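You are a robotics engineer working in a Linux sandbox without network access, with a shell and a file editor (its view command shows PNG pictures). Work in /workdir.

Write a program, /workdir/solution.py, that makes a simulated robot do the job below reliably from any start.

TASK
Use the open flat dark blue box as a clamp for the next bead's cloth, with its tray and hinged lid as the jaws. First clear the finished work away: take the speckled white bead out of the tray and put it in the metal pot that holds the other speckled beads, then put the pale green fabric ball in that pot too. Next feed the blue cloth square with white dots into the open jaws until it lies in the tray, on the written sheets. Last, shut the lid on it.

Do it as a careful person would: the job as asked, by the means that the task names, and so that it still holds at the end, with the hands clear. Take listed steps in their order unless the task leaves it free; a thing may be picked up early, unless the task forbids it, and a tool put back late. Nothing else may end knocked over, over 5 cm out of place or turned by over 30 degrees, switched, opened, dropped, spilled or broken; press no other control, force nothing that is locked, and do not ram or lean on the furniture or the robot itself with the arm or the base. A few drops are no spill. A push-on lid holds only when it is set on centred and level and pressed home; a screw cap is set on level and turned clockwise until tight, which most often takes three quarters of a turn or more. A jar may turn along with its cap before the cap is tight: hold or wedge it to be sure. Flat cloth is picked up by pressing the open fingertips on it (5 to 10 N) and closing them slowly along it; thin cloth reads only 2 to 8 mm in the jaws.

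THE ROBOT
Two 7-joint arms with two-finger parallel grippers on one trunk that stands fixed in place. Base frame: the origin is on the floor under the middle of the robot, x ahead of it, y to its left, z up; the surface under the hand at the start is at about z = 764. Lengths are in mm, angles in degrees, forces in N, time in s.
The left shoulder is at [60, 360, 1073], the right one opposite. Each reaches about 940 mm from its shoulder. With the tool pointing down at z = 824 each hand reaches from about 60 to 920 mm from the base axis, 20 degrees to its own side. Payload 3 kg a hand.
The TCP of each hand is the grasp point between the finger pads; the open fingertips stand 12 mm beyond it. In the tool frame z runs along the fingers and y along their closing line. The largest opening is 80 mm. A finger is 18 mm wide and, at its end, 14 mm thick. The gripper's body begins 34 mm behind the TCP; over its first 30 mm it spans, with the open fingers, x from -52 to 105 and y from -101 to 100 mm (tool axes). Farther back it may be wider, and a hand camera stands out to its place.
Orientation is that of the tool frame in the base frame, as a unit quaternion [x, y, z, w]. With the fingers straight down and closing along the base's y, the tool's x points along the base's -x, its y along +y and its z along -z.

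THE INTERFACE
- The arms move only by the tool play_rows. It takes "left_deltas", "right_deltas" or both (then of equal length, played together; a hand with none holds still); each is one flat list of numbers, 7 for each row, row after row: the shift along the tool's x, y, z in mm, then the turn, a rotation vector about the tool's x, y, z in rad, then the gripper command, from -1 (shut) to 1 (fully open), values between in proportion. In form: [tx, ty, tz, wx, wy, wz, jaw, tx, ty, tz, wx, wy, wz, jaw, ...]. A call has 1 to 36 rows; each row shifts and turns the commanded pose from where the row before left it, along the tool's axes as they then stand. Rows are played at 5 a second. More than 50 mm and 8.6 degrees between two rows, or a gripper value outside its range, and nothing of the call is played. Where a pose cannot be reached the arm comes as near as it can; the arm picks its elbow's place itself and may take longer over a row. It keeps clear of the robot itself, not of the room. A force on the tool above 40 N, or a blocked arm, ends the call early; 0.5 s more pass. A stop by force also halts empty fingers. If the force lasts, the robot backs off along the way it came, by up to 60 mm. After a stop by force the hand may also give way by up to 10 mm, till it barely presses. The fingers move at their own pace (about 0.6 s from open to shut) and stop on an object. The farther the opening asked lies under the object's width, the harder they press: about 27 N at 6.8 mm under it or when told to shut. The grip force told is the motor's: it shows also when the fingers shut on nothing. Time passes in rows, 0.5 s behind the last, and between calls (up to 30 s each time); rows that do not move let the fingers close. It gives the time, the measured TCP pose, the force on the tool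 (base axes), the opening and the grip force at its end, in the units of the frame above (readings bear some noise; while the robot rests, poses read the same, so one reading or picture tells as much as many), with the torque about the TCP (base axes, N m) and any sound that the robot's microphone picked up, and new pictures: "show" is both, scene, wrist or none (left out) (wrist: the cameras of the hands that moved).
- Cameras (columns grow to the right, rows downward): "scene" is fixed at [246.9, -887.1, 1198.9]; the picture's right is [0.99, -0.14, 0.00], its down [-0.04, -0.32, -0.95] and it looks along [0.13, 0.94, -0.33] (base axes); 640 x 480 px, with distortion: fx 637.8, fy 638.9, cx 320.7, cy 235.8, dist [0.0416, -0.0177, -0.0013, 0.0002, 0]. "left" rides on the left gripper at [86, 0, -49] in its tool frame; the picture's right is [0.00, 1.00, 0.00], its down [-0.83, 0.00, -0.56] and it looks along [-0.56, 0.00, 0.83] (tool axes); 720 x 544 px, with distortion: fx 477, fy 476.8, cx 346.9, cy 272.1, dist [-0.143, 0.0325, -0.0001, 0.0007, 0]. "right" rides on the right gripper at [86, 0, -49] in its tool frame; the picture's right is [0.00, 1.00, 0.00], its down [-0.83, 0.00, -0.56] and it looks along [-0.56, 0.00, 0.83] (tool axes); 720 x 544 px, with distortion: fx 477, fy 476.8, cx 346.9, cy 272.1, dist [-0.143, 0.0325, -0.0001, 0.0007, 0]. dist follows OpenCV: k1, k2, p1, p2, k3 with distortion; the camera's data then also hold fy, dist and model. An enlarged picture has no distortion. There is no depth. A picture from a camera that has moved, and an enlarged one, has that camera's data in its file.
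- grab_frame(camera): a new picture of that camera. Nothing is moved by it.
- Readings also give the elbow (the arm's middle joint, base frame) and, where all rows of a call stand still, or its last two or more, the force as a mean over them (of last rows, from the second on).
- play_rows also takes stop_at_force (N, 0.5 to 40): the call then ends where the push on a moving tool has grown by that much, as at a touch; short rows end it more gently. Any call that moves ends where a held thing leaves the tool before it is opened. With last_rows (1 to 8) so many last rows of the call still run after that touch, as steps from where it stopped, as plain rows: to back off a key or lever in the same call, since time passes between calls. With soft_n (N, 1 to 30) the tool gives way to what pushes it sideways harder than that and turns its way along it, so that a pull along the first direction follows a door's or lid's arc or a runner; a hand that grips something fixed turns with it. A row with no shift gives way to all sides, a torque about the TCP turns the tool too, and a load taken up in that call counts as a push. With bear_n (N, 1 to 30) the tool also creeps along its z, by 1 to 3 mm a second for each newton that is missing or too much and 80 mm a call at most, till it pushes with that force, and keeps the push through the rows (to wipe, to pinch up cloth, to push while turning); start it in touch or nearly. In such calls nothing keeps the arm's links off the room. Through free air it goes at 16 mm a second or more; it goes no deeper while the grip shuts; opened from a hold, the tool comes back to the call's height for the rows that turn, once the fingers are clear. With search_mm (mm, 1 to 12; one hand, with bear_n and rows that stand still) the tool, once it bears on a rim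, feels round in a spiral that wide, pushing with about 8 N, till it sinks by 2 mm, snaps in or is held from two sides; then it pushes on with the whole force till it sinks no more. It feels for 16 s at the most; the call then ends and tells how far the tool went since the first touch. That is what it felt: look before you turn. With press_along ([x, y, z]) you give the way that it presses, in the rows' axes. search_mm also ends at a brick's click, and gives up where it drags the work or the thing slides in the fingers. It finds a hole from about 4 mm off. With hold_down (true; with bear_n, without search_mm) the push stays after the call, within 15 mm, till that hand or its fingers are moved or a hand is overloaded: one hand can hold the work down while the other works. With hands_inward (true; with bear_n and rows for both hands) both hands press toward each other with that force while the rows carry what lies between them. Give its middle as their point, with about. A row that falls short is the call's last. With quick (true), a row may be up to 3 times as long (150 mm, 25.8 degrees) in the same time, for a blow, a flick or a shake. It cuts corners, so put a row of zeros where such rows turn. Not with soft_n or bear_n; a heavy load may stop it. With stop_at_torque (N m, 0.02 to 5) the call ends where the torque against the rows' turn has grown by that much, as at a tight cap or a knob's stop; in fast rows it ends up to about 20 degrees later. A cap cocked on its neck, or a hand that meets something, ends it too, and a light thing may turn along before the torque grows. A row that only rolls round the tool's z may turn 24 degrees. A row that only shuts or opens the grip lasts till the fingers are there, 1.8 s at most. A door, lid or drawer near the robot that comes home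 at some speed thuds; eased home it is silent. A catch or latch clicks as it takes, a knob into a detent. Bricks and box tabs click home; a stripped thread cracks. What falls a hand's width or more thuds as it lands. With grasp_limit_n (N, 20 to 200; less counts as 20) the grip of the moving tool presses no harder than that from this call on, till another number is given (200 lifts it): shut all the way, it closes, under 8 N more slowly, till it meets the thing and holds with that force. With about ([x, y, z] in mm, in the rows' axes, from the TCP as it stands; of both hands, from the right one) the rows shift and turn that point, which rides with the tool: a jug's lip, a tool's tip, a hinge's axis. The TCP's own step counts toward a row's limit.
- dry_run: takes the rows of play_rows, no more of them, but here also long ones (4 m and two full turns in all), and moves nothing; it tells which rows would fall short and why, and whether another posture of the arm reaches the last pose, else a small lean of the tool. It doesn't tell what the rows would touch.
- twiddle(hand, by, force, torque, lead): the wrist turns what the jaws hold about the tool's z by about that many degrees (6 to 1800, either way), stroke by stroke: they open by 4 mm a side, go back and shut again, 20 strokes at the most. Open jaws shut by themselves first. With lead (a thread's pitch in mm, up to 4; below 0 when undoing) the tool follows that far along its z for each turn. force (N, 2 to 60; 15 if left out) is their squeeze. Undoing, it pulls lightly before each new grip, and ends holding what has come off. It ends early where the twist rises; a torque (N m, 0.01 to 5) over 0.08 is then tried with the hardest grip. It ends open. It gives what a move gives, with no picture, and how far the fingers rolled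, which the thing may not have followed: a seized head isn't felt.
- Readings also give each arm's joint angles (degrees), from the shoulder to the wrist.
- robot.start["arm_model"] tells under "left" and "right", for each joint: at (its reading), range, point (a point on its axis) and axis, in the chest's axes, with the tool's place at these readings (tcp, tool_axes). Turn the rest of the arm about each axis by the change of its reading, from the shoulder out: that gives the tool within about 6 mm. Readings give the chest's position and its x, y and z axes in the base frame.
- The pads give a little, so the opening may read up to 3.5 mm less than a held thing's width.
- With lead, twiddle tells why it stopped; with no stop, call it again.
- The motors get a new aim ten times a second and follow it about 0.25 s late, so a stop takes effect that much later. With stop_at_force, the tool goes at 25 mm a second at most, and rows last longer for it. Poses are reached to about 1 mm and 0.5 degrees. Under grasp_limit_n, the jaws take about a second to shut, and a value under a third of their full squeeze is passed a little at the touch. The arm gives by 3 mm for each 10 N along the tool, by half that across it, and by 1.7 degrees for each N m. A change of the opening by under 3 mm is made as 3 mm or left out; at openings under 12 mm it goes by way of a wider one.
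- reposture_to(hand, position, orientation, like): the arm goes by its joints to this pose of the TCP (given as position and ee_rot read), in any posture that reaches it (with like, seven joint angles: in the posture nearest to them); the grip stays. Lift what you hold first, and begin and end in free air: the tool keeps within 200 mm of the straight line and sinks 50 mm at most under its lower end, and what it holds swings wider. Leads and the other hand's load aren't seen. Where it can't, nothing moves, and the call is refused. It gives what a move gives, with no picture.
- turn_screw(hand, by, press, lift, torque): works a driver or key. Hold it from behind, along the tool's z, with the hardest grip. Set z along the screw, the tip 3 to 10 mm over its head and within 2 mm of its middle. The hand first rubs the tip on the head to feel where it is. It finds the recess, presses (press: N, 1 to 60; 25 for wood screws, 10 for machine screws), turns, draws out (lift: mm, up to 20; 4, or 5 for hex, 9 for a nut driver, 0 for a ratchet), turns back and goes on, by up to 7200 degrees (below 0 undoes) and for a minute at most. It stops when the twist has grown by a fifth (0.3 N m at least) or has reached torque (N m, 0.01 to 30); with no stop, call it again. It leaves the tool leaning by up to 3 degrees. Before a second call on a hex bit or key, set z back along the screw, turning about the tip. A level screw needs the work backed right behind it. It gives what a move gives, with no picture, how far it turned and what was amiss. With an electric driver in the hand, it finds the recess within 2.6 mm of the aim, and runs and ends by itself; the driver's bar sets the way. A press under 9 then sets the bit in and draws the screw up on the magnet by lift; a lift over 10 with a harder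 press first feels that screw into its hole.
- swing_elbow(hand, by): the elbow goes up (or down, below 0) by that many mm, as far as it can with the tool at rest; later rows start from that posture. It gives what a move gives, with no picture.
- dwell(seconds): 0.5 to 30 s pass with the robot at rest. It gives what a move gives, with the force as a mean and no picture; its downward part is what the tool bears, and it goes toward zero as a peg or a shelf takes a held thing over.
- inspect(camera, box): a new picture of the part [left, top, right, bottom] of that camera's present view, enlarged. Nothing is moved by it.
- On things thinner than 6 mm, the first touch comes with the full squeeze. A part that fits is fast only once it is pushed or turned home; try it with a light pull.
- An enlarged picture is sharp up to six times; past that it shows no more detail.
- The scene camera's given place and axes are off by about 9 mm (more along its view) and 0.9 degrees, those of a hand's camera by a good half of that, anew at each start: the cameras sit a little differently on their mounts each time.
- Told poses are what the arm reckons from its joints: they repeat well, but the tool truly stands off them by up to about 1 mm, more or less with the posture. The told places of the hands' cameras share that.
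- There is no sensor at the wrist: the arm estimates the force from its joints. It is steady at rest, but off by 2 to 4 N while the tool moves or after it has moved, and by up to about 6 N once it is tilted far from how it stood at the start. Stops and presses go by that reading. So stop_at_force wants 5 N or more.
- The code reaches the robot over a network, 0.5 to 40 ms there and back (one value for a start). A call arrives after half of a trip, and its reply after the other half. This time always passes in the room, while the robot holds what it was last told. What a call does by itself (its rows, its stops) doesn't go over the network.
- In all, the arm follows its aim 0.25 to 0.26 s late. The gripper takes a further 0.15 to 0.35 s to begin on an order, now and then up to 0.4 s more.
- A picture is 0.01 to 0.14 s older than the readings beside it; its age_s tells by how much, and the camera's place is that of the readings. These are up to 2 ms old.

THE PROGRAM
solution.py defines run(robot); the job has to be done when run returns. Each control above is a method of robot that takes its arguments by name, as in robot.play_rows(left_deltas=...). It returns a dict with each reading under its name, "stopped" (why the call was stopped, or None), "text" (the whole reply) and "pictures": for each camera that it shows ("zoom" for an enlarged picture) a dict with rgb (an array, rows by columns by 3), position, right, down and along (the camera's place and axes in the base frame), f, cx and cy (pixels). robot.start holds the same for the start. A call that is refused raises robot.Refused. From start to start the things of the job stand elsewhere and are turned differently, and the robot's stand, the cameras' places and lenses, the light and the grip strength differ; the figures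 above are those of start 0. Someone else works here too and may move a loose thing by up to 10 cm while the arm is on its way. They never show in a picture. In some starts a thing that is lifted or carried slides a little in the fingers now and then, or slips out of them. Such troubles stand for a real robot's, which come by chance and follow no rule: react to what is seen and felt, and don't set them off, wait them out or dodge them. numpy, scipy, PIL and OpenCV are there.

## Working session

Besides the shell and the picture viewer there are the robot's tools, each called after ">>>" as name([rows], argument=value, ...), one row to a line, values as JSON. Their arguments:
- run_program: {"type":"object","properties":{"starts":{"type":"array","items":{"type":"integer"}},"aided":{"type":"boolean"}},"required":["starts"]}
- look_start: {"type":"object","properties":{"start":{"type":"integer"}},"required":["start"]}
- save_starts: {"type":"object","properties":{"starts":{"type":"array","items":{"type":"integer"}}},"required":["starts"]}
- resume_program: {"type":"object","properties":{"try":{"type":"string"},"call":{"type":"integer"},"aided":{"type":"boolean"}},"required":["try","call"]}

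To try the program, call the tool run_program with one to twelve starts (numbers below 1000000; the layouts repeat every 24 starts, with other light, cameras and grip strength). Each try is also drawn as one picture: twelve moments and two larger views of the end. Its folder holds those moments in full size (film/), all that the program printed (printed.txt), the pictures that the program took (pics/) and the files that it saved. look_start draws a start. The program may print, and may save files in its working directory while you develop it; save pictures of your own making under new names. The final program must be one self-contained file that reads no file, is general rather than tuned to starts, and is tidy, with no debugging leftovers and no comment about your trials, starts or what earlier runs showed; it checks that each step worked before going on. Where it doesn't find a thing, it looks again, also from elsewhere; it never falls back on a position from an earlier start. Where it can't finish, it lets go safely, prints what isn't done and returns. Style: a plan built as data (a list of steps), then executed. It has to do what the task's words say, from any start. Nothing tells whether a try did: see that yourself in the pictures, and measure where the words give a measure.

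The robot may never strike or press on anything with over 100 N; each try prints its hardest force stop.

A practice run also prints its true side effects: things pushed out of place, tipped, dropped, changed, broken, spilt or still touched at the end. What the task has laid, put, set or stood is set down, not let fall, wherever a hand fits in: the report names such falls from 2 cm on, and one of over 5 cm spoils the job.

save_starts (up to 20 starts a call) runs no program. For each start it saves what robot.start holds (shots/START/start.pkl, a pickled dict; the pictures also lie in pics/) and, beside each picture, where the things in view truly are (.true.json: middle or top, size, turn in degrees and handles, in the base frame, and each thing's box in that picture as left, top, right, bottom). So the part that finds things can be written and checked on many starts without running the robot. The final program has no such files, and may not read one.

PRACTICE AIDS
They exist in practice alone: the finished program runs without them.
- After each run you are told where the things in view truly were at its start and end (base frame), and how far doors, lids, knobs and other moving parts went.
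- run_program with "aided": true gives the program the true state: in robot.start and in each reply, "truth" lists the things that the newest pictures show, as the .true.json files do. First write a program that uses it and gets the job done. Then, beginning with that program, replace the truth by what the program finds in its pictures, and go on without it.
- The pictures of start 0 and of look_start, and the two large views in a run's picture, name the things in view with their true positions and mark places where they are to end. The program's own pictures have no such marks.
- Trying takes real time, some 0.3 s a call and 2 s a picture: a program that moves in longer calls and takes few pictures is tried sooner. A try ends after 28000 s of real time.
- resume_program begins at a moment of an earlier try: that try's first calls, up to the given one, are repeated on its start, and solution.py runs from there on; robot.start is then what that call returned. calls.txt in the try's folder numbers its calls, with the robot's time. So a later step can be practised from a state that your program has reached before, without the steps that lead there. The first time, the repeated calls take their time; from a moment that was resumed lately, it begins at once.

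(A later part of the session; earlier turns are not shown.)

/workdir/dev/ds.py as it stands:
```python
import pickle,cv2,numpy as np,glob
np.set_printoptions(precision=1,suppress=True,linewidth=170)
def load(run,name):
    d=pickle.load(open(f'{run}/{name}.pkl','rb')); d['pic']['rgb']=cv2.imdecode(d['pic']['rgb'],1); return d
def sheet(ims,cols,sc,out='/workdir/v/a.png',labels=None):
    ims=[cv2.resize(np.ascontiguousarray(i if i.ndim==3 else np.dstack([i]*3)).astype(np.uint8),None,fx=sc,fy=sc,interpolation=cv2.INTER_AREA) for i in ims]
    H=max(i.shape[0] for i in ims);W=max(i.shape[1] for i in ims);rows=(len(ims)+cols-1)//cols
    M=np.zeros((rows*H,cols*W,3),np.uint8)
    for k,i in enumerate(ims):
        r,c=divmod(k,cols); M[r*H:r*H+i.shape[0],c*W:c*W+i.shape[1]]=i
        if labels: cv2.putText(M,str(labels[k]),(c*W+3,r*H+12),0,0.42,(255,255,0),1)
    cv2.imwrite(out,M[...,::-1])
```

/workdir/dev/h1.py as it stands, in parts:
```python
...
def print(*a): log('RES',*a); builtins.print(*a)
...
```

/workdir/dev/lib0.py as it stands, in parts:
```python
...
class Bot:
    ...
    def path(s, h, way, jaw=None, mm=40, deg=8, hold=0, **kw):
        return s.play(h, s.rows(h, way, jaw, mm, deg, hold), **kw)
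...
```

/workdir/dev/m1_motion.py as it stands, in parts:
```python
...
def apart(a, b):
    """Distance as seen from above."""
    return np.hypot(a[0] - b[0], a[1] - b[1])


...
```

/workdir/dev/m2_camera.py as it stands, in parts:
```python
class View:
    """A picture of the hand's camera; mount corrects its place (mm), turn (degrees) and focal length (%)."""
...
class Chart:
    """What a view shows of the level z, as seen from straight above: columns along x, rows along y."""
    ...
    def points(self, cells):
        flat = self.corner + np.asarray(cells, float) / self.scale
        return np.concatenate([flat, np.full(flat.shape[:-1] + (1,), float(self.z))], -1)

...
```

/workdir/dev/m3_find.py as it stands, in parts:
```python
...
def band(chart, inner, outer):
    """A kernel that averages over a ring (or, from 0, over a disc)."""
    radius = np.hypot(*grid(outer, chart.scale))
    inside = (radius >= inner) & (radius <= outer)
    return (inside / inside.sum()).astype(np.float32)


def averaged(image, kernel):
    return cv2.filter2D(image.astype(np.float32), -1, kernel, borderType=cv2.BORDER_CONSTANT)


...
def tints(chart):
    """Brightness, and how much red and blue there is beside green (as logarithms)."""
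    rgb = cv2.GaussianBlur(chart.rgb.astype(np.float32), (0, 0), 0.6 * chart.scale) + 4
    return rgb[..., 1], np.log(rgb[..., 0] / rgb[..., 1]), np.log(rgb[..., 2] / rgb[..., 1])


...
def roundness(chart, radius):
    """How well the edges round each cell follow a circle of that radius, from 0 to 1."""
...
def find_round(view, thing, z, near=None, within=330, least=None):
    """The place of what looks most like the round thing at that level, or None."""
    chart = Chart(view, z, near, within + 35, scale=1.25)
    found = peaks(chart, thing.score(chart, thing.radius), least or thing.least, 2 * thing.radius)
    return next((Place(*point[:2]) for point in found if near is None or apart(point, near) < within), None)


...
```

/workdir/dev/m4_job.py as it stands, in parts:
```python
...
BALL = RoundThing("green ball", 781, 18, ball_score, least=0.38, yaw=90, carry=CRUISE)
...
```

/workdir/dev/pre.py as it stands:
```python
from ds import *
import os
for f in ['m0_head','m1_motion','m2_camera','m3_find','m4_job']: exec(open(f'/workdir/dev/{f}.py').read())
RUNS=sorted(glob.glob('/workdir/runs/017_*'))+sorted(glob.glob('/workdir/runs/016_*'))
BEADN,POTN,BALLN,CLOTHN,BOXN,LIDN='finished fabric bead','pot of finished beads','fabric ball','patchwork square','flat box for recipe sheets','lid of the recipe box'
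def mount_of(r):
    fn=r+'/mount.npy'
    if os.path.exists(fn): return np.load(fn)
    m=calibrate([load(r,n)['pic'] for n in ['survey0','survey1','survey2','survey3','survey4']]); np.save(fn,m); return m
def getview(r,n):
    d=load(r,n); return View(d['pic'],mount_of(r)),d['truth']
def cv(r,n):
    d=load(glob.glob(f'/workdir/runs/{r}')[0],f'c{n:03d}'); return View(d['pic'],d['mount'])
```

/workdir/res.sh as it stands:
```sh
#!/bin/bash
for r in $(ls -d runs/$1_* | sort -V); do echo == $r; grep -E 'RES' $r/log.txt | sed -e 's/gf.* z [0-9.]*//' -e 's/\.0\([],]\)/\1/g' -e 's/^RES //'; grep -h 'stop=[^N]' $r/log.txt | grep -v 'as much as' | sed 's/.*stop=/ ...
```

>>> run_program(starts=[240002,360005,480006,720007,840010,960011,120003,4808])

```text
start 240002: the program ran to its end; ended at 136 s after 78 calls; force stops 0; side effects: none; picture: runs/031_start240002/film.png
truly, at the start (base frame, mm): finished fabric bead middle [388.0, 91.0, 777.0], turned -91.0 degrees; pot of finished beads middle [385.0, -292.0, 790.0], turned -155.0 degrees; fabric ball middle [655.0, -20.0, 781.0], turned -90.0 degrees; patchwork square middle [370.0, 340.0, 760.0], its own corners [[311.0, 391.0, 760.0], [319.0, 281.0, 760.0], [429.0, 289.0, 760.0], [421.0, 399.0, 760.0]], 100% lying open; flat box for recipe sheets middle [410.0, 120.0, 766.0], turned -90.0 degrees; lid of the recipe box middle [502.0, 120.0, 837.0], turned to 110.0 degrees (shut 0.0, open 110.0); bail of the small aluminium pot middle [775.0, -206.0, 828.0], turned to -0.0 degrees (shut 0.0, open 165.0); sewing box lid middle [641.0, -331.0, 813.0], turned to -0.0 degrees (shut 0.0, open 93.0); small aluminium pot middle [771.0, -155.0, 796.0], turned -85.0 degrees; thread cone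 middle [775.0, -157.0, 787.0], turned -135.0 degrees; fabric scrap middle [685.0, -131.0, 766.0], its own corners [[683.0, -127.0, 767.0], [681.0, -135.0, 766.0], [687.0, -136.0, 766.0], [689.0, -127.0, 766.0]], 100% lying open; fabric scrap middle [698.0, -136.0, 766.0], its own corners [[692.0, -131.0, 766.0], [699.0, -140.0, 766.0], [702.0, -141.0, 766.0], [700.0, -133.0, 766.0]], 100% lying open; fabric scrap middle [680.0, -126.0, 766.0], its own corners [[677.0, -121.0, 766.0], [675.0, -131.0, 766.0], [682.0, -134.0, 766.0], [685.0, -120.0, 767.0]], 100% lying open; sewing box middle [642.0, -331.0, 785.0], turned -91.0 degrees; fabric scrap middle [699.0, -131.0, 766.0], its own corners [[694.0, -128.0, 766.0], [694.0, -135.0, 766.0], [704.0, -135.0, 766.0], [705.0, -127.0, 766.0]], 100% lying open; fabric scrap middle [695.0, -124.0, 766.0], its own corners [[686.0, -119.0, 767.0], [684.0, -128.0, 766.0], [703.0, -129.0, 766.0], [709.0, -120.0, 766.0]], 100% lying open
truly, at the end (base frame, mm): finished fabric bead middle [403.0, -286.0, 789.0], turned -115.0 degrees; pot of finished beads middle [386.0, -291.0, 790.0], turned -154.0 degrees; fabric ball middle [350.0, -300.0, 799.0], turned 19.0 degrees; patchwork square middle [408.0, 123.0, 765.0], its own corners [[349.0, 169.0, 765.0], [372.0, 64.0, 765.0], [461.0, 95.0, 768.0], [458.0, 177.0, 765.0]], 88% lying open; flat box for recipe sheets middle [410.0, 120.0, 766.0], turned -90.0 degrees; lid of the recipe box middle [409.0, 120.0, 773.0], turned to -0.0 degrees (shut 0.0, open 110.0); recipe sheet middle [410.0, 120.0, 764.0], its own corners [[351.0, 183.0, 764.0], [354.0, 53.0, 764.0], [469.0, 56.0, 764.0], [466.0, 186.0, 764.0]], 100% lying open; recipe sheet middle [410.0, 120.0, 764.0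], its own corners [[354.0, 186.0, 764.0], [352.0, 56.0, 764.0], [467.0, 54.0, 764.0], [469.0, 184.0, 764.0]], 100% lying open; frosted craft mat middle [685.0, 50.0, 765.0], turned -90.0 degrees; stray fabric scrap middle [634.0, -59.0, 766.0], its own corners [[628.0, -45.0, 766.0], [627.0, -67.0, 766.0], [639.0, -68.0, 766.0], [640.0, -57.0, 766.0]], 100% lying open; stray fabric scrap middle [710.0, 26.0, 766.0], its own corners [[699.0, 31.0, 766.0], [696.0, 25.0, 766.0], [728.0, 20.0, 766.0], [717.0, 29.0, 766.0]], 100% lying open; leather thimble middle [666.0, -75.0, 772.0], turned -82.0 degrees; thread spool middle [757.0, 69.0, 791.0], turned 134.0 degrees; stray fabric scrap middle [733.0, -41.0, 766.0], its own corners [[727.0, -40.0, 766.0], [732.0, -46.0, 766.0], [739.0, -43.0, 767.0], [735.0, -33.0, 766.0]], 100% lying open; fabric scrap middle [702.0, -87.0, 766.0], its own corners [[698.0, -80.0, 766.0], [698.0, -92.0, 766.0], [708.0, -90.0, 766.0], [708.0, -90.0, 766.0]], 100% lying open; pincushion middle [775.0, 218.0, 788.0], turned -90.0 degrees
truly, parts that move: lid of the recipe box turns from 0 (shut) to 110 (open) degrees: 110 at the start, -0 to 110 on the way, -0 at the end; bail of the small aluminium pot turns from 0 (shut) to 165 (open) degrees: -0 at the start, -0 to -0 on the way, -0 at the end; sewing box lid turns from 0 (shut) to 93 (open) degrees: -0 at the start, -0 to -0 on the way, -0 at the end; bail of the pot of finished beads turns from 0 (shut) to 165 (open) degrees: -0 at the start, -0 to -0 on the way, -0 at the end; top drawer of the notions chest slides from 0 (shut) to 140 (open) mm: 0 at the start, 0 to 0 on the way, 0 at the end; second drawer of the notions chest slides from 0 (shut) to 140 (open) mm: 0 at the start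, 0 to 0 on the way, 0 at the end; craft scale tare button slides from 0 (shut) to 2 (open) mm: -0 at the start, -0 to -0 on the way, -0 at the end
The job is done.

start 360005: the program ran to its end; ended at 135 s after 78 calls; force stops 0; side effects: none; picture: runs/031_start360005/film.png
truly, at the start (base frame, mm): finished fabric bead middle [388.0, 91.0, 777.0], turned -91.0 degrees; pot of finished beads middle [374.0, -109.0, 790.0], turned 177.0 degrees; fabric ball middle [655.0, -20.0, 781.0], turned -90.0 degrees; patchwork square middle [370.0, 340.0, 760.0], its own corners [[311.0, 391.0, 760.0], [319.0, 281.0, 760.0], [429.0, 289.0, 760.0], [421.0, 399.0, 760.0]], 100% lying open; flat box for recipe sheets middle [410.0, 120.0, 766.0], turned -90.0 degrees; lid of the recipe box middle [502.0, 120.0, 837.0], turned to 110.0 degrees (shut 0.0, open 110.0); threaded needle middle [654.0, -28.0, 787.0], turned 83.0 degrees; sewing box lid middle [641.0, -331.0, 813.0], turned to -0.0 degrees (shut 0.0, open 93.0); stray fabric scrap middle [634.0, -59.0, 766.0], its own corners [[628.0, -45.0, 766.0], [627.0, -67.0, 766.0], [639.0, -68.0, 766.0], [640.0, -57.0, 766.0]], 100% lying open; leather thimble middle [666.0, -75.0, 772.0], turned -82.0 degrees; fabric scrap middle [680.0, -126.0, 766.0], its own corners [[677.0, -121.0, 766.0], [675.0, -131.0, 766.0], [682.0, -134.0, 766.0], [685.0, -120.0, 767.0]], 100% lying open; fabric scrap middle [681.0, -119.0, 766.0], its own corners [[677.0, -118.0, 766.0], [677.0, -122.0, 766.0], [686.0, -120.0, 766.0], [682.0, -115.0, 766.0]], 100% lying open; fabric scrap middle [685.0, -131.0, 766.0], its own corners [[683.0, -127.0, 767.0], [681.0, -135.0, 766.0], [687.0, -136.0, 766.0],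 [689.0, -127.0, 766.0]], 100% lying open; bail of the small aluminium pot middle [775.0, -206.0, 828.0], turned to -0.0 degrees (shut 0.0, open 165.0); fabric scrap middle [688.0, -114.0, 766.0], its own corners [[685.0, -110.0, 766.0], [685.0, -119.0, 766.0], [690.0, -118.0, 766.0], [692.0, -109.0, 766.0]], 100% lying open; fabric scrap middle [695.0, -124.0, 766.0], its own corners [[686.0, -119.0, 767.0], [684.0, -128.0, 766.0], [703.0, -129.0, 766.0], [709.0, -120.0, 766.0]], 100% lying open
truly, at the end (base frame, mm): finished fabric bead middle [397.0, -113.0, 795.0], turned 173.0 degrees; pot of finished beads middle [374.0, -109.0, 790.0], turned 177.0 degrees; fabric ball middle [364.0, -107.0, 798.0], turned -128.0 degrees; flat box for recipe sheets middle [411.0, 120.0, 766.0], turned -90.0 degrees; lid of the recipe box middle [410.0, 120.0, 773.0], turned to -0.0 degrees (shut 0.0, open 110.0); finished fabric bead middle [381.0, -81.0, 777.0], turned 78.0 degrees; finished fabric bead middle [408.0, -100.0, 776.0], turned 82.0 degrees; bail of the pot of finished beads middle [323.0, -106.0, 822.0], turned to -0.0 degrees (shut 0.0, open 165.0); finished fabric bead middle [353.0, -89.0, 777.0], turned 77.0 degrees; finished fabric bead middle [382.0, -106.0, 776.0], turned 79.0 degrees; frosted craft mat middle [685.0, 50.0, 765.0], turned -90.0 degrees; finished fabric bead middle [347.0, -118.0, 777.0], turned 77.0 degrees; stray fabric scrap middle [634.0, -59.0, 766.0], its own corners [[628.0, -45.0, 766.0], [627.0, -67.0, 766.0], [639.0, -68.0, 766.0], [640.0, -57.0, 766.0]], 100% lying open; stray fabric scrap middle [710.0, 26.0, 766.0], its own corners [[699.0, 31.0, 766.0], [696.0, 25.0, 766.0], [728.0, 20.0, 766.0], [717.0, 29.0, 766.0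]], 100% lying open; leather thimble middle [666.0, -75.0, 772.0], turned -82.0 degrees; long darning needle middle [762.0, 199.0, 817.0], turned 56.0 degrees
truly, parts that move: lid of the recipe box turns from 0 (shut) to 110 (open) degrees: 110 at the start, -0 to 110 on the way, -0 at the end; sewing box lid turns from 0 (shut) to 93 (open) degrees: -0 at the start, -0 to -0 on the way, -0 at the end; bail of the small aluminium pot turns from 0 (shut) to 165 (open) degrees: -0 at the start, -0 to -0 on the way, -0 at the end; bail of the pot of finished beads turns from 0 (shut) to 165 (open) degrees: -0 at the start, -0 to -0 on the way, -0 at the end; top drawer of the notions chest slides from 0 (shut) to 140 (open) mm: 0 at the start, 0 to 0 on the way, 0 at the end
The job is done.

start 480006: the program ran to its end; ended at 135 s after 78 calls; force stops 0; side effects: none; picture: runs/031_start480006/film.png
truly, at the start (base frame, mm): finished fabric bead middle [388.0, 91.0, 777.0], turned -91.0 degrees; pot of finished beads middle [344.0, -88.0, 790.0], turned -162.0 degrees; fabric ball middle [655.0, -20.0, 781.0], turned -90.0 degrees; patchwork square middle [370.0, 340.0, 760.0], its own corners [[311.0, 391.0, 760.0], [319.0, 281.0, 760.0], [429.0, 289.0, 760.0], [421.0, 399.0, 760.0]], 100% lying open; flat box for recipe sheets middle [410.0, 120.0, 766.0], turned -90.0 degrees; lid of the recipe box middle [502.0, 120.0, 837.0], turned to 110.0 degrees (shut 0.0, open 110.0); bail of the small aluminium pot middle [775.0, -206.0, 828.0], turned to -0.0 degrees (shut 0.0, open 165.0); small aluminium pot middle [771.0, -155.0, 796.0], turned -85.0 degrees; sewing box lid middle [641.0, -331.0, 813.0], turned to -0.0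 degrees (shut 0.0, open 93.0); thread cone middle [775.0, -157.0, 787.0], turned -135.0 degrees; fabric scrap middle [685.0, -131.0, 766.0], its own corners [[683.0, -127.0, 767.0], [681.0, -135.0, 766.0], [687.0, -136.0, 766.0], [689.0, -127.0, 766.0]], 100% lying open; fabric scrap middle [680.0, -126.0, 766.0], its own corners [[677.0, -121.0, 766.0], [675.0, -131.0, 766.0], [682.0, -134.0, 766.0], [685.0, -120.0, 767.0]], 100% lying open; fabric scrap middle [698.0, -136.0, 766.0], its own corners [[692.0, -131.0, 766.0], [699.0, -140.0, 766.0], [702.0, -141.0, 766.0], [700.0, -133.0, 766.0]], 100% lying open; fabric scrap middle [681.0, -119.0, 766.0], its own corners [[677.0, -118.0, 766.0], [677.0, -122.0, 766.0], [686.0, -120.0, 766.0], [682.0, -115.0, 766.0]], 100% lying open; fabric scrap middle [699.0, -131.0, 766.0], its own corners [[694.0, -128.0, 766.0], [694.0, -135.0, 766.0], [704.0, -135.0, 766.0], [705.0, -127.0, 766.0]], 100% lying open; fabric scrap middle [695.0, -124.0, 766.0], its own corners [[686.0, -119.0, 767.0], [684.0, -128.0, 766.0], [703.0, -129.0, 766.0], [709.0, -120.0, 766.0]], 100% lying open
truly, at the end (base frame, mm): finished fabric bead middle [364.0, -85.0, 791.0], turned -49.0 degrees; pot of finished beads middle [344.0, -88.0, 790.0], turned -162.0 degrees; fabric ball middle [327.0, -94.0, 798.0], turned -136.0 degrees; patchwork square middle [409.0, 121.0, 766.0], its own corners [[352.0, 169.0, 765.0], [373.0, 64.0, 765.0], [458.0, 77.0, 765.0], [459.0, 175.0, 765.0]], 90% lying open; flat box for recipe sheets middle [410.0, 120.0, 766.0], turned -90.0 degrees; lid of the recipe box middle [409.0, 120.0, 773.0], turned to -0.0 degrees (shut 0.0, open 110.0); recipe sheet middle [410.0, 120.0, 764.0], its own corners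 [[351.0, 184.0, 764.0], [354.0, 54.0, 764.0], [469.0, 56.0, 764.0], [466.0, 186.0, 764.0]], 100% lying open; recipe sheet middle [410.0, 120.0, 764.0], its own corners [[354.0, 186.0, 764.0], [351.0, 56.0, 764.0], [466.0, 54.0, 764.0], [469.0, 184.0, 764.0]], 100% lying open; finished fabric bead middle [370.0, -64.0, 777.0], turned 110.0 degrees; finished fabric bead middle [340.0, -60.0, 777.0], turned 98.0 degrees; finished fabric bead middle [376.0, -102.0, 777.0], turned 87.0 degrees; finished fabric bead middle [344.0, -88.0, 777.0], turned 98.0 degrees; finished fabric bead middle [317.0, -76.0, 777.0], turned 98.0 degrees; bail of the pot of finished beads middle [296.0, -103.0, 822.0], turned to -0.0 degrees (shut 0.0, open 165.0); frosted craft mat middle [685.0, 50.0, 765.0], turned -90.0 degrees; finished fabric bead middle [348.0, -116.0, 777.0], turned 98.0 degrees
truly, parts that move: lid of the recipe box turns from 0 (shut) to 110 (open) degrees: 110 at the start, -0 to 110 on the way, -0 at the end; bail of the small aluminium pot turns from 0 (shut) to 165 (open) degrees: -0 at the start, -0 to -0 on the way, -0 at the end; sewing box lid turns from 0 (shut) to 93 (open) degrees: -0 at the start, -0 to -0 on the way, -0 at the end; bail of the pot of finished beads turns from 0 (shut) to 165 (open) degrees: -0 at the start, -0 to -0 on the way, -0 at the end; top drawer of the notions chest slides from 0 (shut) to 140 (open) mm: 0 at the start, 0 to 0 on the way, 0 at the end
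The job is done.

start 720007: the program ran to its end; ended at 122 s after 74 calls; force stops 0; side effects: none; picture: runs/031_start720007/film.png
truly, at the start (base frame, mm): finished fabric bead middle [388.0, 91.0, 777.0], turned -91.0 degrees; pot of finished beads middle [390.0, -101.0, 790.0], turned 58.0 degrees; fabric ball middle [655.0, -20.0, 781.0], turned -90.0 degrees; patchwork square middle [370.0, 340.0, 760.0], its own corners [[311.0, 391.0, 760.0], [319.0, 281.0, 760.0], [429.0, 289.0, 760.0], [421.0, 399.0, 760.0]], 100% lying open; flat box for recipe sheets middle [410.0, 120.0, 766.0], turned -90.0 degrees; lid of the recipe box middle [502.0, 120.0, 837.0], turned to 110.0 degrees (shut 0.0, open 110.0); bail of the pot of finished beads middle [416.0, -58.0, 822.0], turned to -0.0 degrees (shut 0.0, open 165.0); stray fabric scrap middle [634.0, -59.0, 766.0], its own corners [[628.0, -45.0, 766.0], [627.0, -67.0, 766.0], [639.0, -68.0, 766.0], [640.0, -57.0, 766.0]], 100% lying open; leather thimble middle [666.0, -75.0, 772.0], turned -82.0 degrees; fabric scrap middle [680.0, -126.0, 766.0], its own corners [[677.0, -121.0, 766.0], [675.0, -131.0, 766.0], [682.0, -134.0, 766.0], [685.0, -120.0, 767.0]], 100% lying open; fabric scrap middle [681.0, -119.0, 766.0], its own corners [[677.0, -118.0, 766.0], [677.0, -122.0, 766.0], [686.0, -120.0, 766.0], [682.0, -115.0, 766.0]], 100% lying open; fabric scrap middle [685.0, -131.0, 766.0], its own corners [[683.0, -127.0, 767.0], [681.0, -135.0, 766.0], [687.0, -136.0, 766.0], [689.0, -127.0, 766.0]], 100% lying open; fabric scrap middle [688.0, -114.0, 766.0], its own corners [[685.0, -110.0, 766.0], [685.0, -119.0, 766.0], [690.0, -118.0, 766.0], [692.0, -109.0, 766.0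]], 100% lying open; sewing box lid middle [641.0, -331.0, 813.0], turned to -0.0 degrees (shut 0.0, open 93.0); fabric scrap middle [695.0, -124.0, 766.0], its own corners [[686.0, -119.0, 767.0], [684.0, -128.0, 766.0], [703.0, -129.0, 766.0], [709.0, -120.0, 766.0]], 100% lying open; fabric scrap middle [698.0, -136.0, 766.0], its own corners [[692.0, -131.0, 766.0], [699.0, -140.0, 766.0], [702.0, -141.0, 766.0], [700.0, -133.0, 766.0]], 100% lying open
truly, at the end (base frame, mm): finished fabric bead middle [379.0, -114.0, 795.0], turned 157.0 degrees; pot of finished beads middle [390.0, -101.0, 790.0], turned 58.0 degrees; fabric ball middle [655.0, -20.0, 781.0], turned -90.0 degrees; patchwork square middle [370.0, 340.0, 760.0], its own corners [[311.0, 391.0, 760.0], [319.0, 281.0, 760.0], [429.0, 289.0, 760.0], [421.0, 399.0, 760.0]], 100% lying open; flat box for recipe sheets middle [410.0, 120.0, 766.0], turned -90.0 degrees; lid of the recipe box middle [502.0, 120.0, 837.0], turned to 110.0 degrees (shut 0.0, open 110.0); bail of the pot of finished beads middle [416.0, -58.0, 822.0], turned to -0.0 degrees (shut 0.0, open 165.0); finished fabric bead middle [417.0, -92.0, 777.0], turned -42.0 degrees; finished fabric bead middle [411.0, -120.0, 777.0], turned -42.0 degrees; finished fabric bead middle [390.0, -101.0, 777.0], turned -42.0 degrees; finished fabric bead middle [396.0, -73.0, 777.0], turned -42.0 degrees; finished fabric bead middle [384.0, -129.0, 777.0], turned -42.0 degrees; finished fabric bead middle [369.0, -82.0, 777.0], turned -42.0 degrees; finished fabric bead middle [363.0, -110.0, 777.0], turned -41.0 degrees; stray fabric scrap middle [634.0, -59.0, 766.0], its own corners [[628.0, -45.0, 766.0], [627.0, -67.0, 766.0],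 [639.0, -68.0, 766.0], [640.0, -57.0, 766.0]], 100% lying open; threaded needle middle [654.0, -28.0, 787.0], turned 83.0 degrees
truly, parts that move: lid of the recipe box turns from 0 (shut) to 110 (open) degrees: 110 at the start, 110 to 110 on the way, 110 at the end; bail of the pot of finished beads turns from 0 (shut) to 165 (open) degrees: -0 at the start, -0 to -0 on the way, -0 at the end; sewing box lid turns from 0 (shut) to 93 (open) degrees: -0 at the start, -0 to -0 on the way, -0 at the end; top drawer of the notions chest slides from 0 (shut) to 140 (open) mm: 0 at the start, 0 to 0 on the way, 0 at the end; bail of the small aluminium pot turns from 0 (shut) to 165 (open) degrees: -0 at the start, -0 to -0 on the way, -0 at the end
put the green ball in the pot of beads: the green ball is no longer under the hand
put the green ball in the pot of beads: the green ball is no longer under the hand
put the green ball in the pot of beads: the green ball is no longer under the hand
put the green ball in the pot of beads: the green ball is no longer under the hand
put the green ball in the pot of beads: the green ball is no longer under the hand
put the green ball in the pot of beads: the green ball is no longer under the hand
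Not done: put the green ball in the pot of beads; feed the dotted cloth into the tray; shut the lid

start 840010: the program ran to its end; ended at 131 s after 78 calls; force stops 0; side effects: none; picture: runs/031_start840010/film.png
truly, at the start (base frame, mm): finished fabric bead middle [388.0, 91.0, 777.0], turned -91.0 degrees; pot of finished beads middle [377.0, -335.0, 790.0], turned -174.0 degrees; fabric ball middle [655.0, -20.0, 781.0], turned -90.0 degrees; patchwork square middle [370.0, 340.0, 760.0], its own corners [[311.0, 391.0, 760.0], [319.0, 281.0, 760.0], [429.0, 289.0, 760.0], [421.0, 399.0, 760.0]], 100% lying open; flat box for recipe sheets middle [410.0, 120.0, 766.0], turned -90.0 degrees; lid of the recipe box middle [502.0, 120.0, 837.0], turned to 110.0 degrees (shut 0.0, open 110.0); bail of the small aluminium pot middle [775.0, -206.0, 828.0], turned to -0.0 degrees (shut 0.0, open 165.0); small aluminium pot middle [771.0, -155.0, 796.0], turned -85.0 degrees; threaded needle middle [654.0, -28.0, 787.0], turned 83.0 degrees; glass-headed pin middle [761.0, 233.0, 809.0], turned -47.0 degrees; fabric scrap middle [680.0, -126.0, 766.0], its own corners [[677.0, -121.0, 766.0], [675.0, -131.0, 766.0], [682.0, -134.0, 766.0], [685.0, -120.0, 767.0]], 100% lying open; fabric scrap middle [685.0, -131.0, 766.0], its own corners [[683.0, -127.0, 767.0], [681.0, -135.0, 766.0], [687.0, -136.0, 766.0], [689.0, -127.0, 766.0]], 100% lying open; scrap bowl middle [740.0, 405.0, 782.0], turned -90.0 degrees; sewing box lid middle [641.0, -331.0, 813.0], turned to -0.0 degrees (shut 0.0, open 93.0); fabric scrap middle [681.0, -119.0, 766.0], its own corners [[677.0, -118.0, 766.0], [677.0, -122.0, 766.0], [686.0, -120.0, 766.0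], [682.0, -115.0, 766.0]], 100% lying open; leather thimble middle [666.0, -75.0, 772.0], turned -82.0 degrees
truly, at the end (base frame, mm): finished fabric bead middle [367.0, -353.0, 789.0], turned -110.0 degrees; pot of finished beads middle [377.0, -335.0, 790.0], turned -174.0 degrees; fabric ball middle [386.0, -323.0, 801.0], turned 166.0 degrees; flat box for recipe sheets middle [410.0, 120.0, 766.0], turned -90.0 degrees; lid of the recipe box middle [408.0, 120.0, 773.0], turned to -0.0 degrees (shut 0.0, open 110.0); recipe sheet middle [410.0, 120.0, 764.0], its own corners [[351.0, 184.0, 764.0], [353.0, 54.0, 764.0], [468.0, 56.0, 764.0], [466.0, 186.0, 764.0]], 100% lying open; recipe sheet middle [410.0, 120.0, 764.0], its own corners [[353.0, 186.0, 764.0], [351.0, 56.0, 764.0], [466.0, 54.0, 764.0], [468.0, 184.0, 764.0]], 100% lying open; frosted craft mat middle [685.0, 50.0, 765.0], turned -90.0 degrees; stray fabric scrap middle [634.0, -59.0, 766.0], its own corners [[628.0, -45.0, 766.0], [627.0, -67.0, 766.0], [639.0, -68.0, 766.0], [640.0, -57.0, 766.0]], 100% lying open; stray fabric scrap middle [710.0, 26.0, 766.0], its own corners [[699.0, 31.0, 766.0], [696.0, 25.0, 766.0], [728.0, 20.0, 766.0], [717.0, 29.0, 766.0]], 100% lying open; leather thimble middle [666.0, -75.0, 772.0], turned -82.0 degrees; long darning needle middle [762.0, 199.0, 817.0], turned 56.0 degrees; thread spool middle [757.0, 69.0, 791.0], turned 134.0 degrees; glass-headed pin middle [761.0, 233.0, 809.0], turned -47.0 degrees; glass-headed pin middle [781.0, 198.0, 809.0], turned 107.0 degrees; glass-headed pin middle [779.0, 241.0, 808.0], turned -99.0 degrees
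truly, parts that move: lid of the recipe box turns from 0 (shut) to 110 (open) degrees: 110 at the start, -0 to 110 on the way, -0 at the end; bail of the small aluminium pot turns from 0 (shut) to 165 (open) degrees: -0 at the start, -0 to -0 on the way, -0 at the end; sewing box lid turns from 0 (shut) to 93 (open) degrees: -0 at the start, -0 to -0 on the way, -0 at the end; bail of the pot of finished beads turns from 0 (shut) to 165 (open) degrees: -0 at the start, -0 to -0 on the way, -0 at the end; top drawer of the notions chest slides from 0 (shut) to 140 (open) mm: 0 at the start, 0 to 0 on the way, 0 at the end; second drawer of the notions chest slides from 0 (shut) to 140 (open) mm: 0 at the start, 0 to 0 on the way, 0 at the end
The job is done.

start 960011: the program ran to its end; ended at 129 s after 78 calls; force stops 0; side effects: none; picture: runs/031_start960011/film.png
truly, at the start (base frame, mm): finished fabric bead middle [388.0, 91.0, 777.0], turned -91.0 degrees; pot of finished beads middle [361.0, -165.0, 790.0], turned -56.0 degrees; fabric ball middle [655.0, -20.0, 781.0], turned -90.0 degrees; patchwork square middle [370.0, 340.0, 760.0], its own corners [[311.0, 391.0, 760.0], [319.0, 281.0, 760.0], [429.0, 289.0, 760.0], [421.0, 399.0, 760.0]], 100% lying open; flat box for recipe sheets middle [410.0, 120.0, 766.0], turned -90.0 degrees; lid of the recipe box middle [502.0, 120.0, 837.0], turned to 110.0 degrees (shut 0.0, open 110.0); bail of the small aluminium pot middle [775.0, -206.0, 828.0], turned to -0.0 degrees (shut 0.0, open 165.0); sewing box lid middle [641.0, -331.0, 813.0], turned to -0.0 degrees (shut 0.0, open 93.0); leather thimble middle [666.0, -75.0, 772.0], turned -82.0 degrees; fabric scrap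 middle [680.0, -126.0, 766.0], its own corners [[677.0, -121.0, 766.0], [675.0, -131.0, 766.0], [682.0, -134.0, 766.0], [685.0, -120.0, 767.0]], 100% lying open; fabric scrap middle [681.0, -119.0, 766.0], its own corners [[677.0, -118.0, 766.0], [677.0, -122.0, 766.0], [686.0, -120.0, 766.0], [682.0, -115.0, 766.0]], 100% lying open; fabric scrap middle [685.0, -131.0, 766.0], its own corners [[683.0, -127.0, 767.0], [681.0, -135.0, 766.0], [687.0, -136.0, 766.0], [689.0, -127.0, 766.0]], 100% lying open; bail of the pot of finished beads middle [389.0, -207.0, 822.0], turned to -0.0 degrees (shut 0.0, open 165.0); stray fabric scrap middle [634.0, -59.0, 766.0], its own corners [[628.0, -45.0, 766.0], [627.0, -67.0, 766.0], [639.0, -68.0, 766.0], [640.0, -57.0, 766.0]], 100% lying open; fabric scrap middle [688.0, -114.0, 766.0], its own corners [[685.0, -110.0, 766.0], [685.0, -119.0, 766.0], [690.0, -118.0, 766.0], [692.0, -109.0, 766.0]], 100% lying open; fabric scrap middle [695.0, -124.0, 766.0], its own corners [[686.0, -119.0, 767.0], [684.0, -128.0, 766.0], [703.0, -129.0, 766.0], [709.0, -120.0, 766.0]], 100% lying open
truly, at the end (base frame, mm): finished fabric bead middle [382.0, -168.0, 791.0], turned -93.0 degrees; pot of finished beads middle [362.0, -165.0, 790.0], turned -56.0 degrees; fabric ball middle [347.0, -166.0, 799.0], turned -140.0 degrees; patchwork square middle [412.0, 120.0, 766.0], its own corners [[355.0, 170.0, 765.0], [371.0, 63.0, 765.0], [463.0, 82.0, 765.0], [465.0, 173.0, 765.0]], 91% lying open; flat box for recipe sheets middle [410.0, 120.0, 766.0], turned -90.0 degrees; lid of the recipe box middle [408.0, 120.0, 773.0], turned to -0.0 degrees (shut 0.0, open 110.0); recipe sheet middle [410.0, 119.0, 764.0], its own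 corners [[351.0, 183.0, 764.0], [354.0, 53.0, 764.0], [469.0, 55.0, 764.0], [466.0, 185.0, 764.0]], 100% lying open; recipe sheet middle [410.0, 120.0, 764.0], its own corners [[354.0, 186.0, 764.0], [351.0, 56.0, 764.0], [466.0, 54.0, 764.0], [469.0, 184.0, 764.0]], 100% lying open; frosted craft mat middle [685.0, 50.0, 765.0], turned -90.0 degrees; stray fabric scrap middle [634.0, -59.0, 766.0], its own corners [[628.0, -45.0, 766.0], [627.0, -67.0, 766.0], [639.0, -68.0, 766.0], [640.0, -57.0, 766.0]], 100% lying open; finished fabric bead middle [364.0, -137.0, 777.0], turned -156.0 degrees; finished fabric bead middle [394.0, -151.0, 777.0], turned -145.0 degrees; stray fabric scrap middle [710.0, 26.0, 766.0], its own corners [[699.0, 31.0, 766.0], [696.0, 25.0, 766.0], [728.0, 20.0, 766.0], [717.0, 29.0, 766.0]], 100% lying open; leather thimble middle [666.0, -75.0, 772.0], turned -82.0 degrees; long darning needle middle [762.0, 199.0, 817.0], turned 56.0 degrees; thread spool middle [757.0, 69.0, 791.0], turned 134.0 degrees
truly, parts that move: lid of the recipe box turns from 0 (shut) to 110 (open) degrees: 110 at the start, -0 to 110 on the way, -0 at the end; bail of the small aluminium pot turns from 0 (shut) to 165 (open) degrees: -0 at the start, -0 to -0 on the way, -0 at the end; sewing box lid turns from 0 (shut) to 93 (open) degrees: -0 at the start, -0 to -0 on the way, -0 at the end; bail of the pot of finished beads turns from 0 (shut) to 165 (open) degrees: -0 at the start, -0 to -0 on the way, -0 at the end; craft scale tare button slides from 0 (shut) to 2 (open) mm: -0 at the start, -0 to -0 on the way, -0 at the end
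The job is done.

start 120003: the program ran to its end; ended at 128 s after 78 calls; force stops 0; side effects: none; picture: runs/031_start120003/film.png
truly, at the start (base frame, mm): finished fabric bead middle [388.0, 41.0, 777.0], turned -91.0 degrees; pot of finished beads middle [330.0, -231.0, 790.0], turned 144.0 degrees; fabric ball middle [655.0, -70.0, 781.0], turned -90.0 degrees; patchwork square middle [370.0, 290.0, 760.0], its own corners [[311.0, 341.0, 760.0], [319.0, 231.0, 760.0], [429.0, 239.0, 760.0], [421.0, 349.0, 760.0]], 100% lying open; flat box for recipe sheets middle [410.0, 70.0, 766.0], turned -90.0 degrees; lid of the recipe box middle [502.0, 70.0, 837.0], turned to 110.0 degrees (shut 0.0, open 110.0); sewing box lid middle [641.0, -381.0, 813.0], turned to -0.0 degrees (shut 0.0, open 93.0); bail of the small aluminium pot middle [775.0, -256.0, 828.0], turned to -0.0 degrees (shut 0.0, open 165.0); stray fabric scrap middle [634.0, -109.0, 766.0], its own corners [[628.0, -95.0, 766.0], [627.0, -117.0, 766.0], [639.0, -118.0, 766.0], [640.0, -107.0, 766.0]], 100% lying open; leather thimble middle [666.0, -125.0, 772.0], turned -82.0 degrees; fabric scrap middle [680.0, -176.0, 766.0], its own corners [[677.0, -171.0, 766.0], [675.0, -181.0, 766.0], [682.0, -184.0, 766.0], [685.0, -170.0, 767.0]], 100% lying open; fabric scrap middle [681.0, -169.0, 766.0], its own corners [[677.0, -168.0, 766.0], [677.0, -172.0, 766.0], [686.0, -170.0, 766.0], [682.0, -165.0, 766.0]], 100% lying open; fabric scrap middle [685.0, -181.0, 766.0], its own corners [[683.0, -177.0, 767.0], [681.0, -185.0, 766.0], [687.0, -186.0, 766.0], [689.0, -177.0, 766.0]], 100% lying open; fabric scrap middle [688.0, -164.0, 766.0], its own corners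 [[685.0, -160.0, 766.0], [685.0, -169.0, 766.0], [690.0, -168.0, 766.0], [692.0, -159.0, 766.0]], 100% lying open; glass-headed pin middle [761.0, 183.0, 809.0], turned -47.0 degrees; fabric scrap middle [695.0, -174.0, 766.0], its own corners [[686.0, -169.0, 767.0], [684.0, -178.0, 766.0], [703.0, -179.0, 766.0], [709.0, -170.0, 766.0]], 100% lying open
truly, at the end (base frame, mm): finished fabric bead middle [310.0, -241.0, 791.0], turned -63.0 degrees; pot of finished beads middle [330.0, -231.0, 790.0], turned 144.0 degrees; fabric ball middle [344.0, -223.0, 798.0], turned -120.0 degrees; flat box for recipe sheets middle [408.0, 70.0, 766.0], turned -89.0 degrees; lid of the recipe box middle [407.0, 70.0, 773.0], turned to -0.0 degrees (shut 0.0, open 110.0); frosted craft mat middle [685.0, 0.0, 765.0], turned -90.0 degrees; stray fabric scrap middle [634.0, -109.0, 766.0], its own corners [[628.0, -95.0, 766.0], [627.0, -117.0, 766.0], [639.0, -118.0, 766.0], [640.0, -107.0, 766.0]], 100% lying open; stray fabric scrap middle [710.0, -24.0, 766.0], its own corners [[699.0, -19.0, 766.0], [696.0, -25.0, 766.0], [728.0, -30.0, 766.0], [717.0, -21.0, 766.0]], 100% lying open; bail of the pot of finished beads middle [289.0, -201.0, 822.0], turned to -0.0 degrees (shut 0.0, open 165.0); leather thimble middle [666.0, -125.0, 772.0], turned -82.0 degrees; long darning needle middle [762.0, 149.0, 817.0], turned 56.0 degrees; thread spool middle [757.0, 19.0, 791.0], turned 134.0 degrees; stray fabric scrap middle [733.0, -91.0, 766.0], its own corners [[727.0, -90.0, 766.0], [732.0, -96.0, 766.0], [739.0, -93.0, 767.0], [735.0, -83.0, 766.0]], 100% lying open; pincushion middle [775.0, 168.0, 788.0], turned -90.0 degrees; stray fabric scrap middle [748.0, -70.0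, 766.0], its own corners [[739.0, -65.0, 766.0], [739.0, -65.0, 766.0], [756.0, -81.0, 766.0], [749.0, -62.0, 766.0]], 100% lying open; stray fabric scrap middle [740.0, -88.0, 766.0], its own corners [[735.0, -84.0, 766.0], [737.0, -94.0, 766.0], [745.0, -92.0, 766.0], [742.0, -82.0, 766.0]], 100% lying open
truly, parts that move: lid of the recipe box turns from 0 (shut) to 110 (open) degrees: 110 at the start, -0 to 110 on the way, -0 at the end; sewing box lid turns from 0 (shut) to 93 (open) degrees: -0 at the start, -0 to -0 on the way, -0 at the end; bail of the small aluminium pot turns from 0 (shut) to 165 (open) degrees: -0 at the start, -0 to -0 on the way, -0 at the end; bail of the pot of finished beads turns from 0 (shut) to 165 (open) degrees: -0 at the start, -0 to -0 on the way, -0 at the end; craft scale tare button slides from 0 (shut) to 2 (open) mm: -0 at the start, -0 to -0 on the way, -0 at the end
The job is done.

start 4808: the program ran to its end; ended at 132 s after 78 calls; force stops 0; side effects: none; picture: runs/031_start4808/film.png
truly, at the start (base frame, mm): finished fabric bead middle [388.0, 41.0, 777.0], turned -91.0 degrees; pot of finished beads middle [335.0, -367.0, 790.0], turned -29.0 degrees; fabric ball middle [655.0, -70.0, 781.0], turned -90.0 degrees; patchwork square middle [370.0, 290.0, 760.0], its own corners [[311.0, 341.0, 760.0], [319.0, 231.0, 760.0], [429.0, 239.0, 760.0], [421.0, 349.0, 760.0]], 100% lying open; flat box for recipe sheets middle [410.0, 70.0, 766.0], turned -90.0 degrees; lid of the recipe box middle [502.0, 70.0, 837.0], turned to 110.0 degrees (shut 0.0, open 110.0); sewing box lid middle [641.0, -381.0, 813.0], turned to -0.0 degrees (shut 0.0, open 93.0); recipe sheet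 middle [410.0, 70.0, 764.0], its own corners [[351.0, 134.0, 764.0], [354.0, 4.0, 764.0], [469.0, 6.0, 764.0], [466.0, 136.0, 764.0]], 100% lying open; recipe sheet middle [410.0, 70.0, 764.0], its own corners [[354.0, 136.0, 764.0], [351.0, 6.0, 764.0], [466.0, 4.0, 764.0], [469.0, 134.0, 764.0]], 100% lying open; bail of the small aluminium pot middle [775.0, -256.0, 828.0], turned to -0.0 degrees (shut 0.0, open 165.0); fabric scrap middle [680.0, -176.0, 766.0], its own corners [[677.0, -171.0, 766.0], [675.0, -181.0, 766.0], [682.0, -184.0, 766.0], [685.0, -170.0, 767.0]], 100% lying open; fabric scrap middle [685.0, -181.0, 766.0], its own corners [[683.0, -177.0, 767.0], [681.0, -185.0, 766.0], [687.0, -186.0, 766.0], [689.0, -177.0, 766.0]], 100% lying open; fabric scrap middle [681.0, -169.0, 766.0], its own corners [[677.0, -168.0, 766.0], [677.0, -172.0, 766.0], [686.0, -170.0, 766.0], [682.0, -165.0, 766.0]], 100% lying open; stray fabric scrap middle [634.0, -109.0, 766.0], its own corners [[628.0, -95.0, 766.0], [627.0, -117.0, 766.0], [639.0, -118.0, 766.0], [640.0, -107.0, 766.0]], 100% lying open; leather thimble middle [666.0, -125.0, 772.0], turned -82.0 degrees; threaded needle middle [654.0, -78.0, 787.0], turned 83.0 degrees
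truly, at the end (base frame, mm): finished fabric bead middle [351.0, -379.0, 790.0], turned -98.0 degrees; pot of finished beads middle [337.0, -369.0, 790.0], turned -30.0 degrees; fabric ball middle [323.0, -359.0, 800.0], turned -157.0 degrees; patchwork square middle [406.0, 69.0, 766.0], its own corners [[346.0, 112.0, 765.0], [377.0, 10.0, 765.0], [458.0, 23.0, 765.0], [450.0, 129.0, 765.0]], 91% lying open; flat box for recipe sheets middle [410.0, 70.0, 766.0], turned -90.0 degrees; lid of the recipe box middle [409.0, 70.0, 773.0], turned to -0.0 degrees (shut 0.0, open 110.0); recipe sheet middle [410.0, 70.0, 764.0], its own corners [[351.0, 134.0, 764.0], [354.0, 4.0, 764.0], [469.0, 6.0, 764.0], [466.0, 136.0, 764.0]], 100% lying open; recipe sheet middle [410.0, 70.0, 764.0], its own corners [[354.0, 136.0, 764.0], [351.0, 6.0, 764.0], [466.0, 4.0, 764.0], [469.0, 134.0, 764.0]], 100% lying open; frosted craft mat middle [685.0, 0.0, 765.0], turned -90.0 degrees; stray fabric scrap middle [634.0, -109.0, 766.0], its own corners [[628.0, -95.0, 766.0], [627.0, -117.0, 766.0], [639.0, -118.0, 766.0], [640.0, -107.0, 766.0]], 100% lying open; stray fabric scrap middle [710.0, -24.0, 766.0], its own corners [[699.0, -19.0, 766.0], [696.0, -25.0, 766.0], [728.0, -30.0, 766.0], [717.0, -21.0, 766.0]], 100% lying open; leather thimble middle [666.0, -125.0, 772.0], turned -82.0 degrees; long darning needle middle [762.0, 149.0, 817.0], turned 56.0 degrees; thread spool middle [757.0, 19.0, 791.0], turned 134.0 degrees; glass-headed pin middle [761.0, 183.0, 809.0], turned -47.0 degrees; glass-headed pin middle [781.0, 148.0, 809.0], turned 107.0 degrees
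truly, parts that move: lid of the recipe box turns from 0 (shut) to 110 (open) degrees: 110 at the start, -0 to 110 on the way, -0 at the end; sewing box lid turns from 0 (shut) to 93 (open) degrees: -0 at the start, -0 to -0 on the way, -0 at the end; bail of the small aluminium pot turns from 0 (shut) to 165 (open) degrees: -0 at the start, -0 to -0 on the way, -0 at the end; bail of the pot of finished beads turns from 0 (shut) to 165 (open) degrees: -0 at the start, -0 to -0 on the way, -0 at the end; second drawer of the notions chest slides from 0 (shut) to 140 (open) mm: 0 at the start, 0 to 0 on the way, 0 at the end; third drawer of the notions chest slides from 0 (shut) to 140 (open) mm: 0 at the start, 0 to 0 on the way, 0 at the end; top drawer of the notions chest slides from 0 (shut) to 140 (open) mm: 0 at the start, 0 to 0 on the way, 0 at the end
The job is done.
```

```bash
cd /workdir && ./res.sh 031 | grep -v 'job is done'; cd dev; cat > t.py <<'EOF'
from pre import *
ims=[];lab=[]
def parts(view,thing,near):
    chart=Chart(view,thing.level,near,43,scale=1.25); s=thing.score(chart,thing.radius); ro=roundness(chart,thing.radius)
    c=np.unravel_index(s.argmax(),s.shape); light,red,blue=tints(chart); d=band(chart,0,0.8*thing.radius)
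    return chart,'score %.2f round %.2f off %.1f light %.0f red %.2f blue %.2f'%(s[c],ro[c],apart(chart.points(c[::-1]),near),*(averaged(x,d)[c] for x in (light,red,blue)))
for r in sorted(glob.glob('/workdir/runs/03[01]_*')):
    D=[load(r,os.path.basename(f)[:-4]) for f in sorted(glob.glob(r+'/c*.pkl'))]
    k=[i for i,d in enumerate(D) if d['stack'][1]=='pick' and d['pic']['position'][0]>520][0]
    for j in (k-1,k):
        v=View(D[j]['pic'],D[j]['mount']); p=find_round(View(D[k-1]['pic'],D[k-1]['mount']),BALL,781).centre
        ch,t=parts(v,BALL,p); print(r[-8:],j-k,t)
        if '720007' in r or '4808' in r: ims.append(v.rgb); lab.append(r[-8:])
sheet(ims,2,0.7,labels=lab)
EOF
python t.py
```

```text
== runs/031_start4808
pinch [374.4 246.3] 4 41 gap 1.7
tail None
in tray True 0.77 [64.8 57.6] None
lid felt at 786.0
== runs/031_start120003
pinch [373.  247.2] 4 41 gap 1.8
tail None
in tray True 0.62 [59.7 55.4] None
lid felt at 785.9
== runs/031_start240002
pinch [375.2 295.5] 4 41 gap 1.7
tail 3.3
in tray True 0.78 [62.  56.6] None
lid felt at 786.4
== runs/031_start360005
pinch [372.2 294.8] 4 41 gap 1.9
tail 6.7
in tray True 0.78 [55.5 54.4] None
lid felt at 786.1
== runs/031_start480006
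pinch [372.1 296.8] 4 41 gap 1.9
tail None
in tray True 0.78 [59.  54.5] None
lid felt at 786.4
== runs/031_start720007
put the green ball in the pot of beads: the green ball is no longer under the hand
put the green ball in the pot of beads: the green ball is no longer under the hand
put the green ball in the pot of beads: the green ball is no longer under the hand
put the green ball in the pot of beads: the green ball is no longer under the hand
put the green ball in the pot of beads: the green ball is no longer under the hand
put the green ball in the pot of beads: the green ball is no longer under the hand
Not done: put the green ball in the pot of beads; feed the dotted cloth into the tray; shut the lid
== runs/031_start840010
pinch [372.6 295.5] 4 41 gap 1.7
tail None
in tray True 0.78 [55.2 56. ] None
lid felt at 786.1
== runs/031_start960011
pinch [375.5 294.3] 4 41 gap 1.7
tail 2.0
in tray True 0.77 [55.5 54.8] None
lid felt at 786.1
start100 -1 score 0.68 round 0.58 off 0.6 light 182 red -0.12 blue -0.24
start100 0 score 0.52 round 0.42 off 1.5 light 244 red -0.08 blue -0.20
start105 -1 score 0.62 round 0.61 off 0.6 light 154 red -0.05 blue -0.28
start105 0 score 0.57 round 0.50 off 2.3 light 197 red -0.05 blue -0.28
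_start97 -1 score 0.69 round 0.56 off 0.6 light 159 red -0.06 blue -0.31
_start97 0 score 0.49 round 0.40 off 2.2 light 219 red -0.06 blue -0.28
_start99 -1 score 0.68 round 0.58 off 0.3 light 168 red -0.06 blue -0.30
_start99 0 score 0.48 round 0.39 off 1.4 light 217 red -0.05 blue -0.28
rt120003 -1 score 0.71 round 0.57 off 0.3 light 147 red -0.06 blue -0.38
rt120003 0 score 0.55 round 0.45 off 1.4 light 195 red -0.06 blue -0.36
rt240002 -1 score 0.70 round 0.57 off 0.6 light 138 red -0.09 blue -0.29
rt240002 0 score 0.52 round 0.40 off 1.9 light 203 red -0.08 blue -0.30
rt360005 -1 score 0.70 round 0.57 off 0.6 light 190 red -0.10 blue -0.29
rt360005 0 score 0.52 round 0.37 off 2.6 light 239 red -0.08 blue -0.29
rt480006 -1 score 0.66 round 0.54 off 0.3 light 156 red -0.06 blue -0.30
rt480006 0 score 0.55 round 0.45 off 1.4 light 218 red -0.05 blue -0.30
tart4808 -1 score 0.65 round 0.50 off 0.6 light 189 red -0.04 blue -0.31
tart4808 0 score 0.53 round 0.43 off 1.7 light 225 red -0.04 blue -0.29
rt720007 -1 score 0.60 round 0.84 off 1.0 light 74 red -0.14 blue -0.26
rt720007 0 score 0.01 round 0.15 off 46.6 light 74 red -0.03 blue -0.05
rt840010 -1 score 0.72 round 0.56 off 0.3 light 153 red -0.11 blue -0.33
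rt840010 0 score 0.52 round 0.40 off 3.2 light 193 red -0.10 blue -0.33
rt960011 -1 score 0.68 round 0.51 off 0.3 light 165 red -0.05 blue -0.35
rt960011 0 score 0.49 round 0.40 off 0.6 light 214 red -0.05 blue -0.34
```

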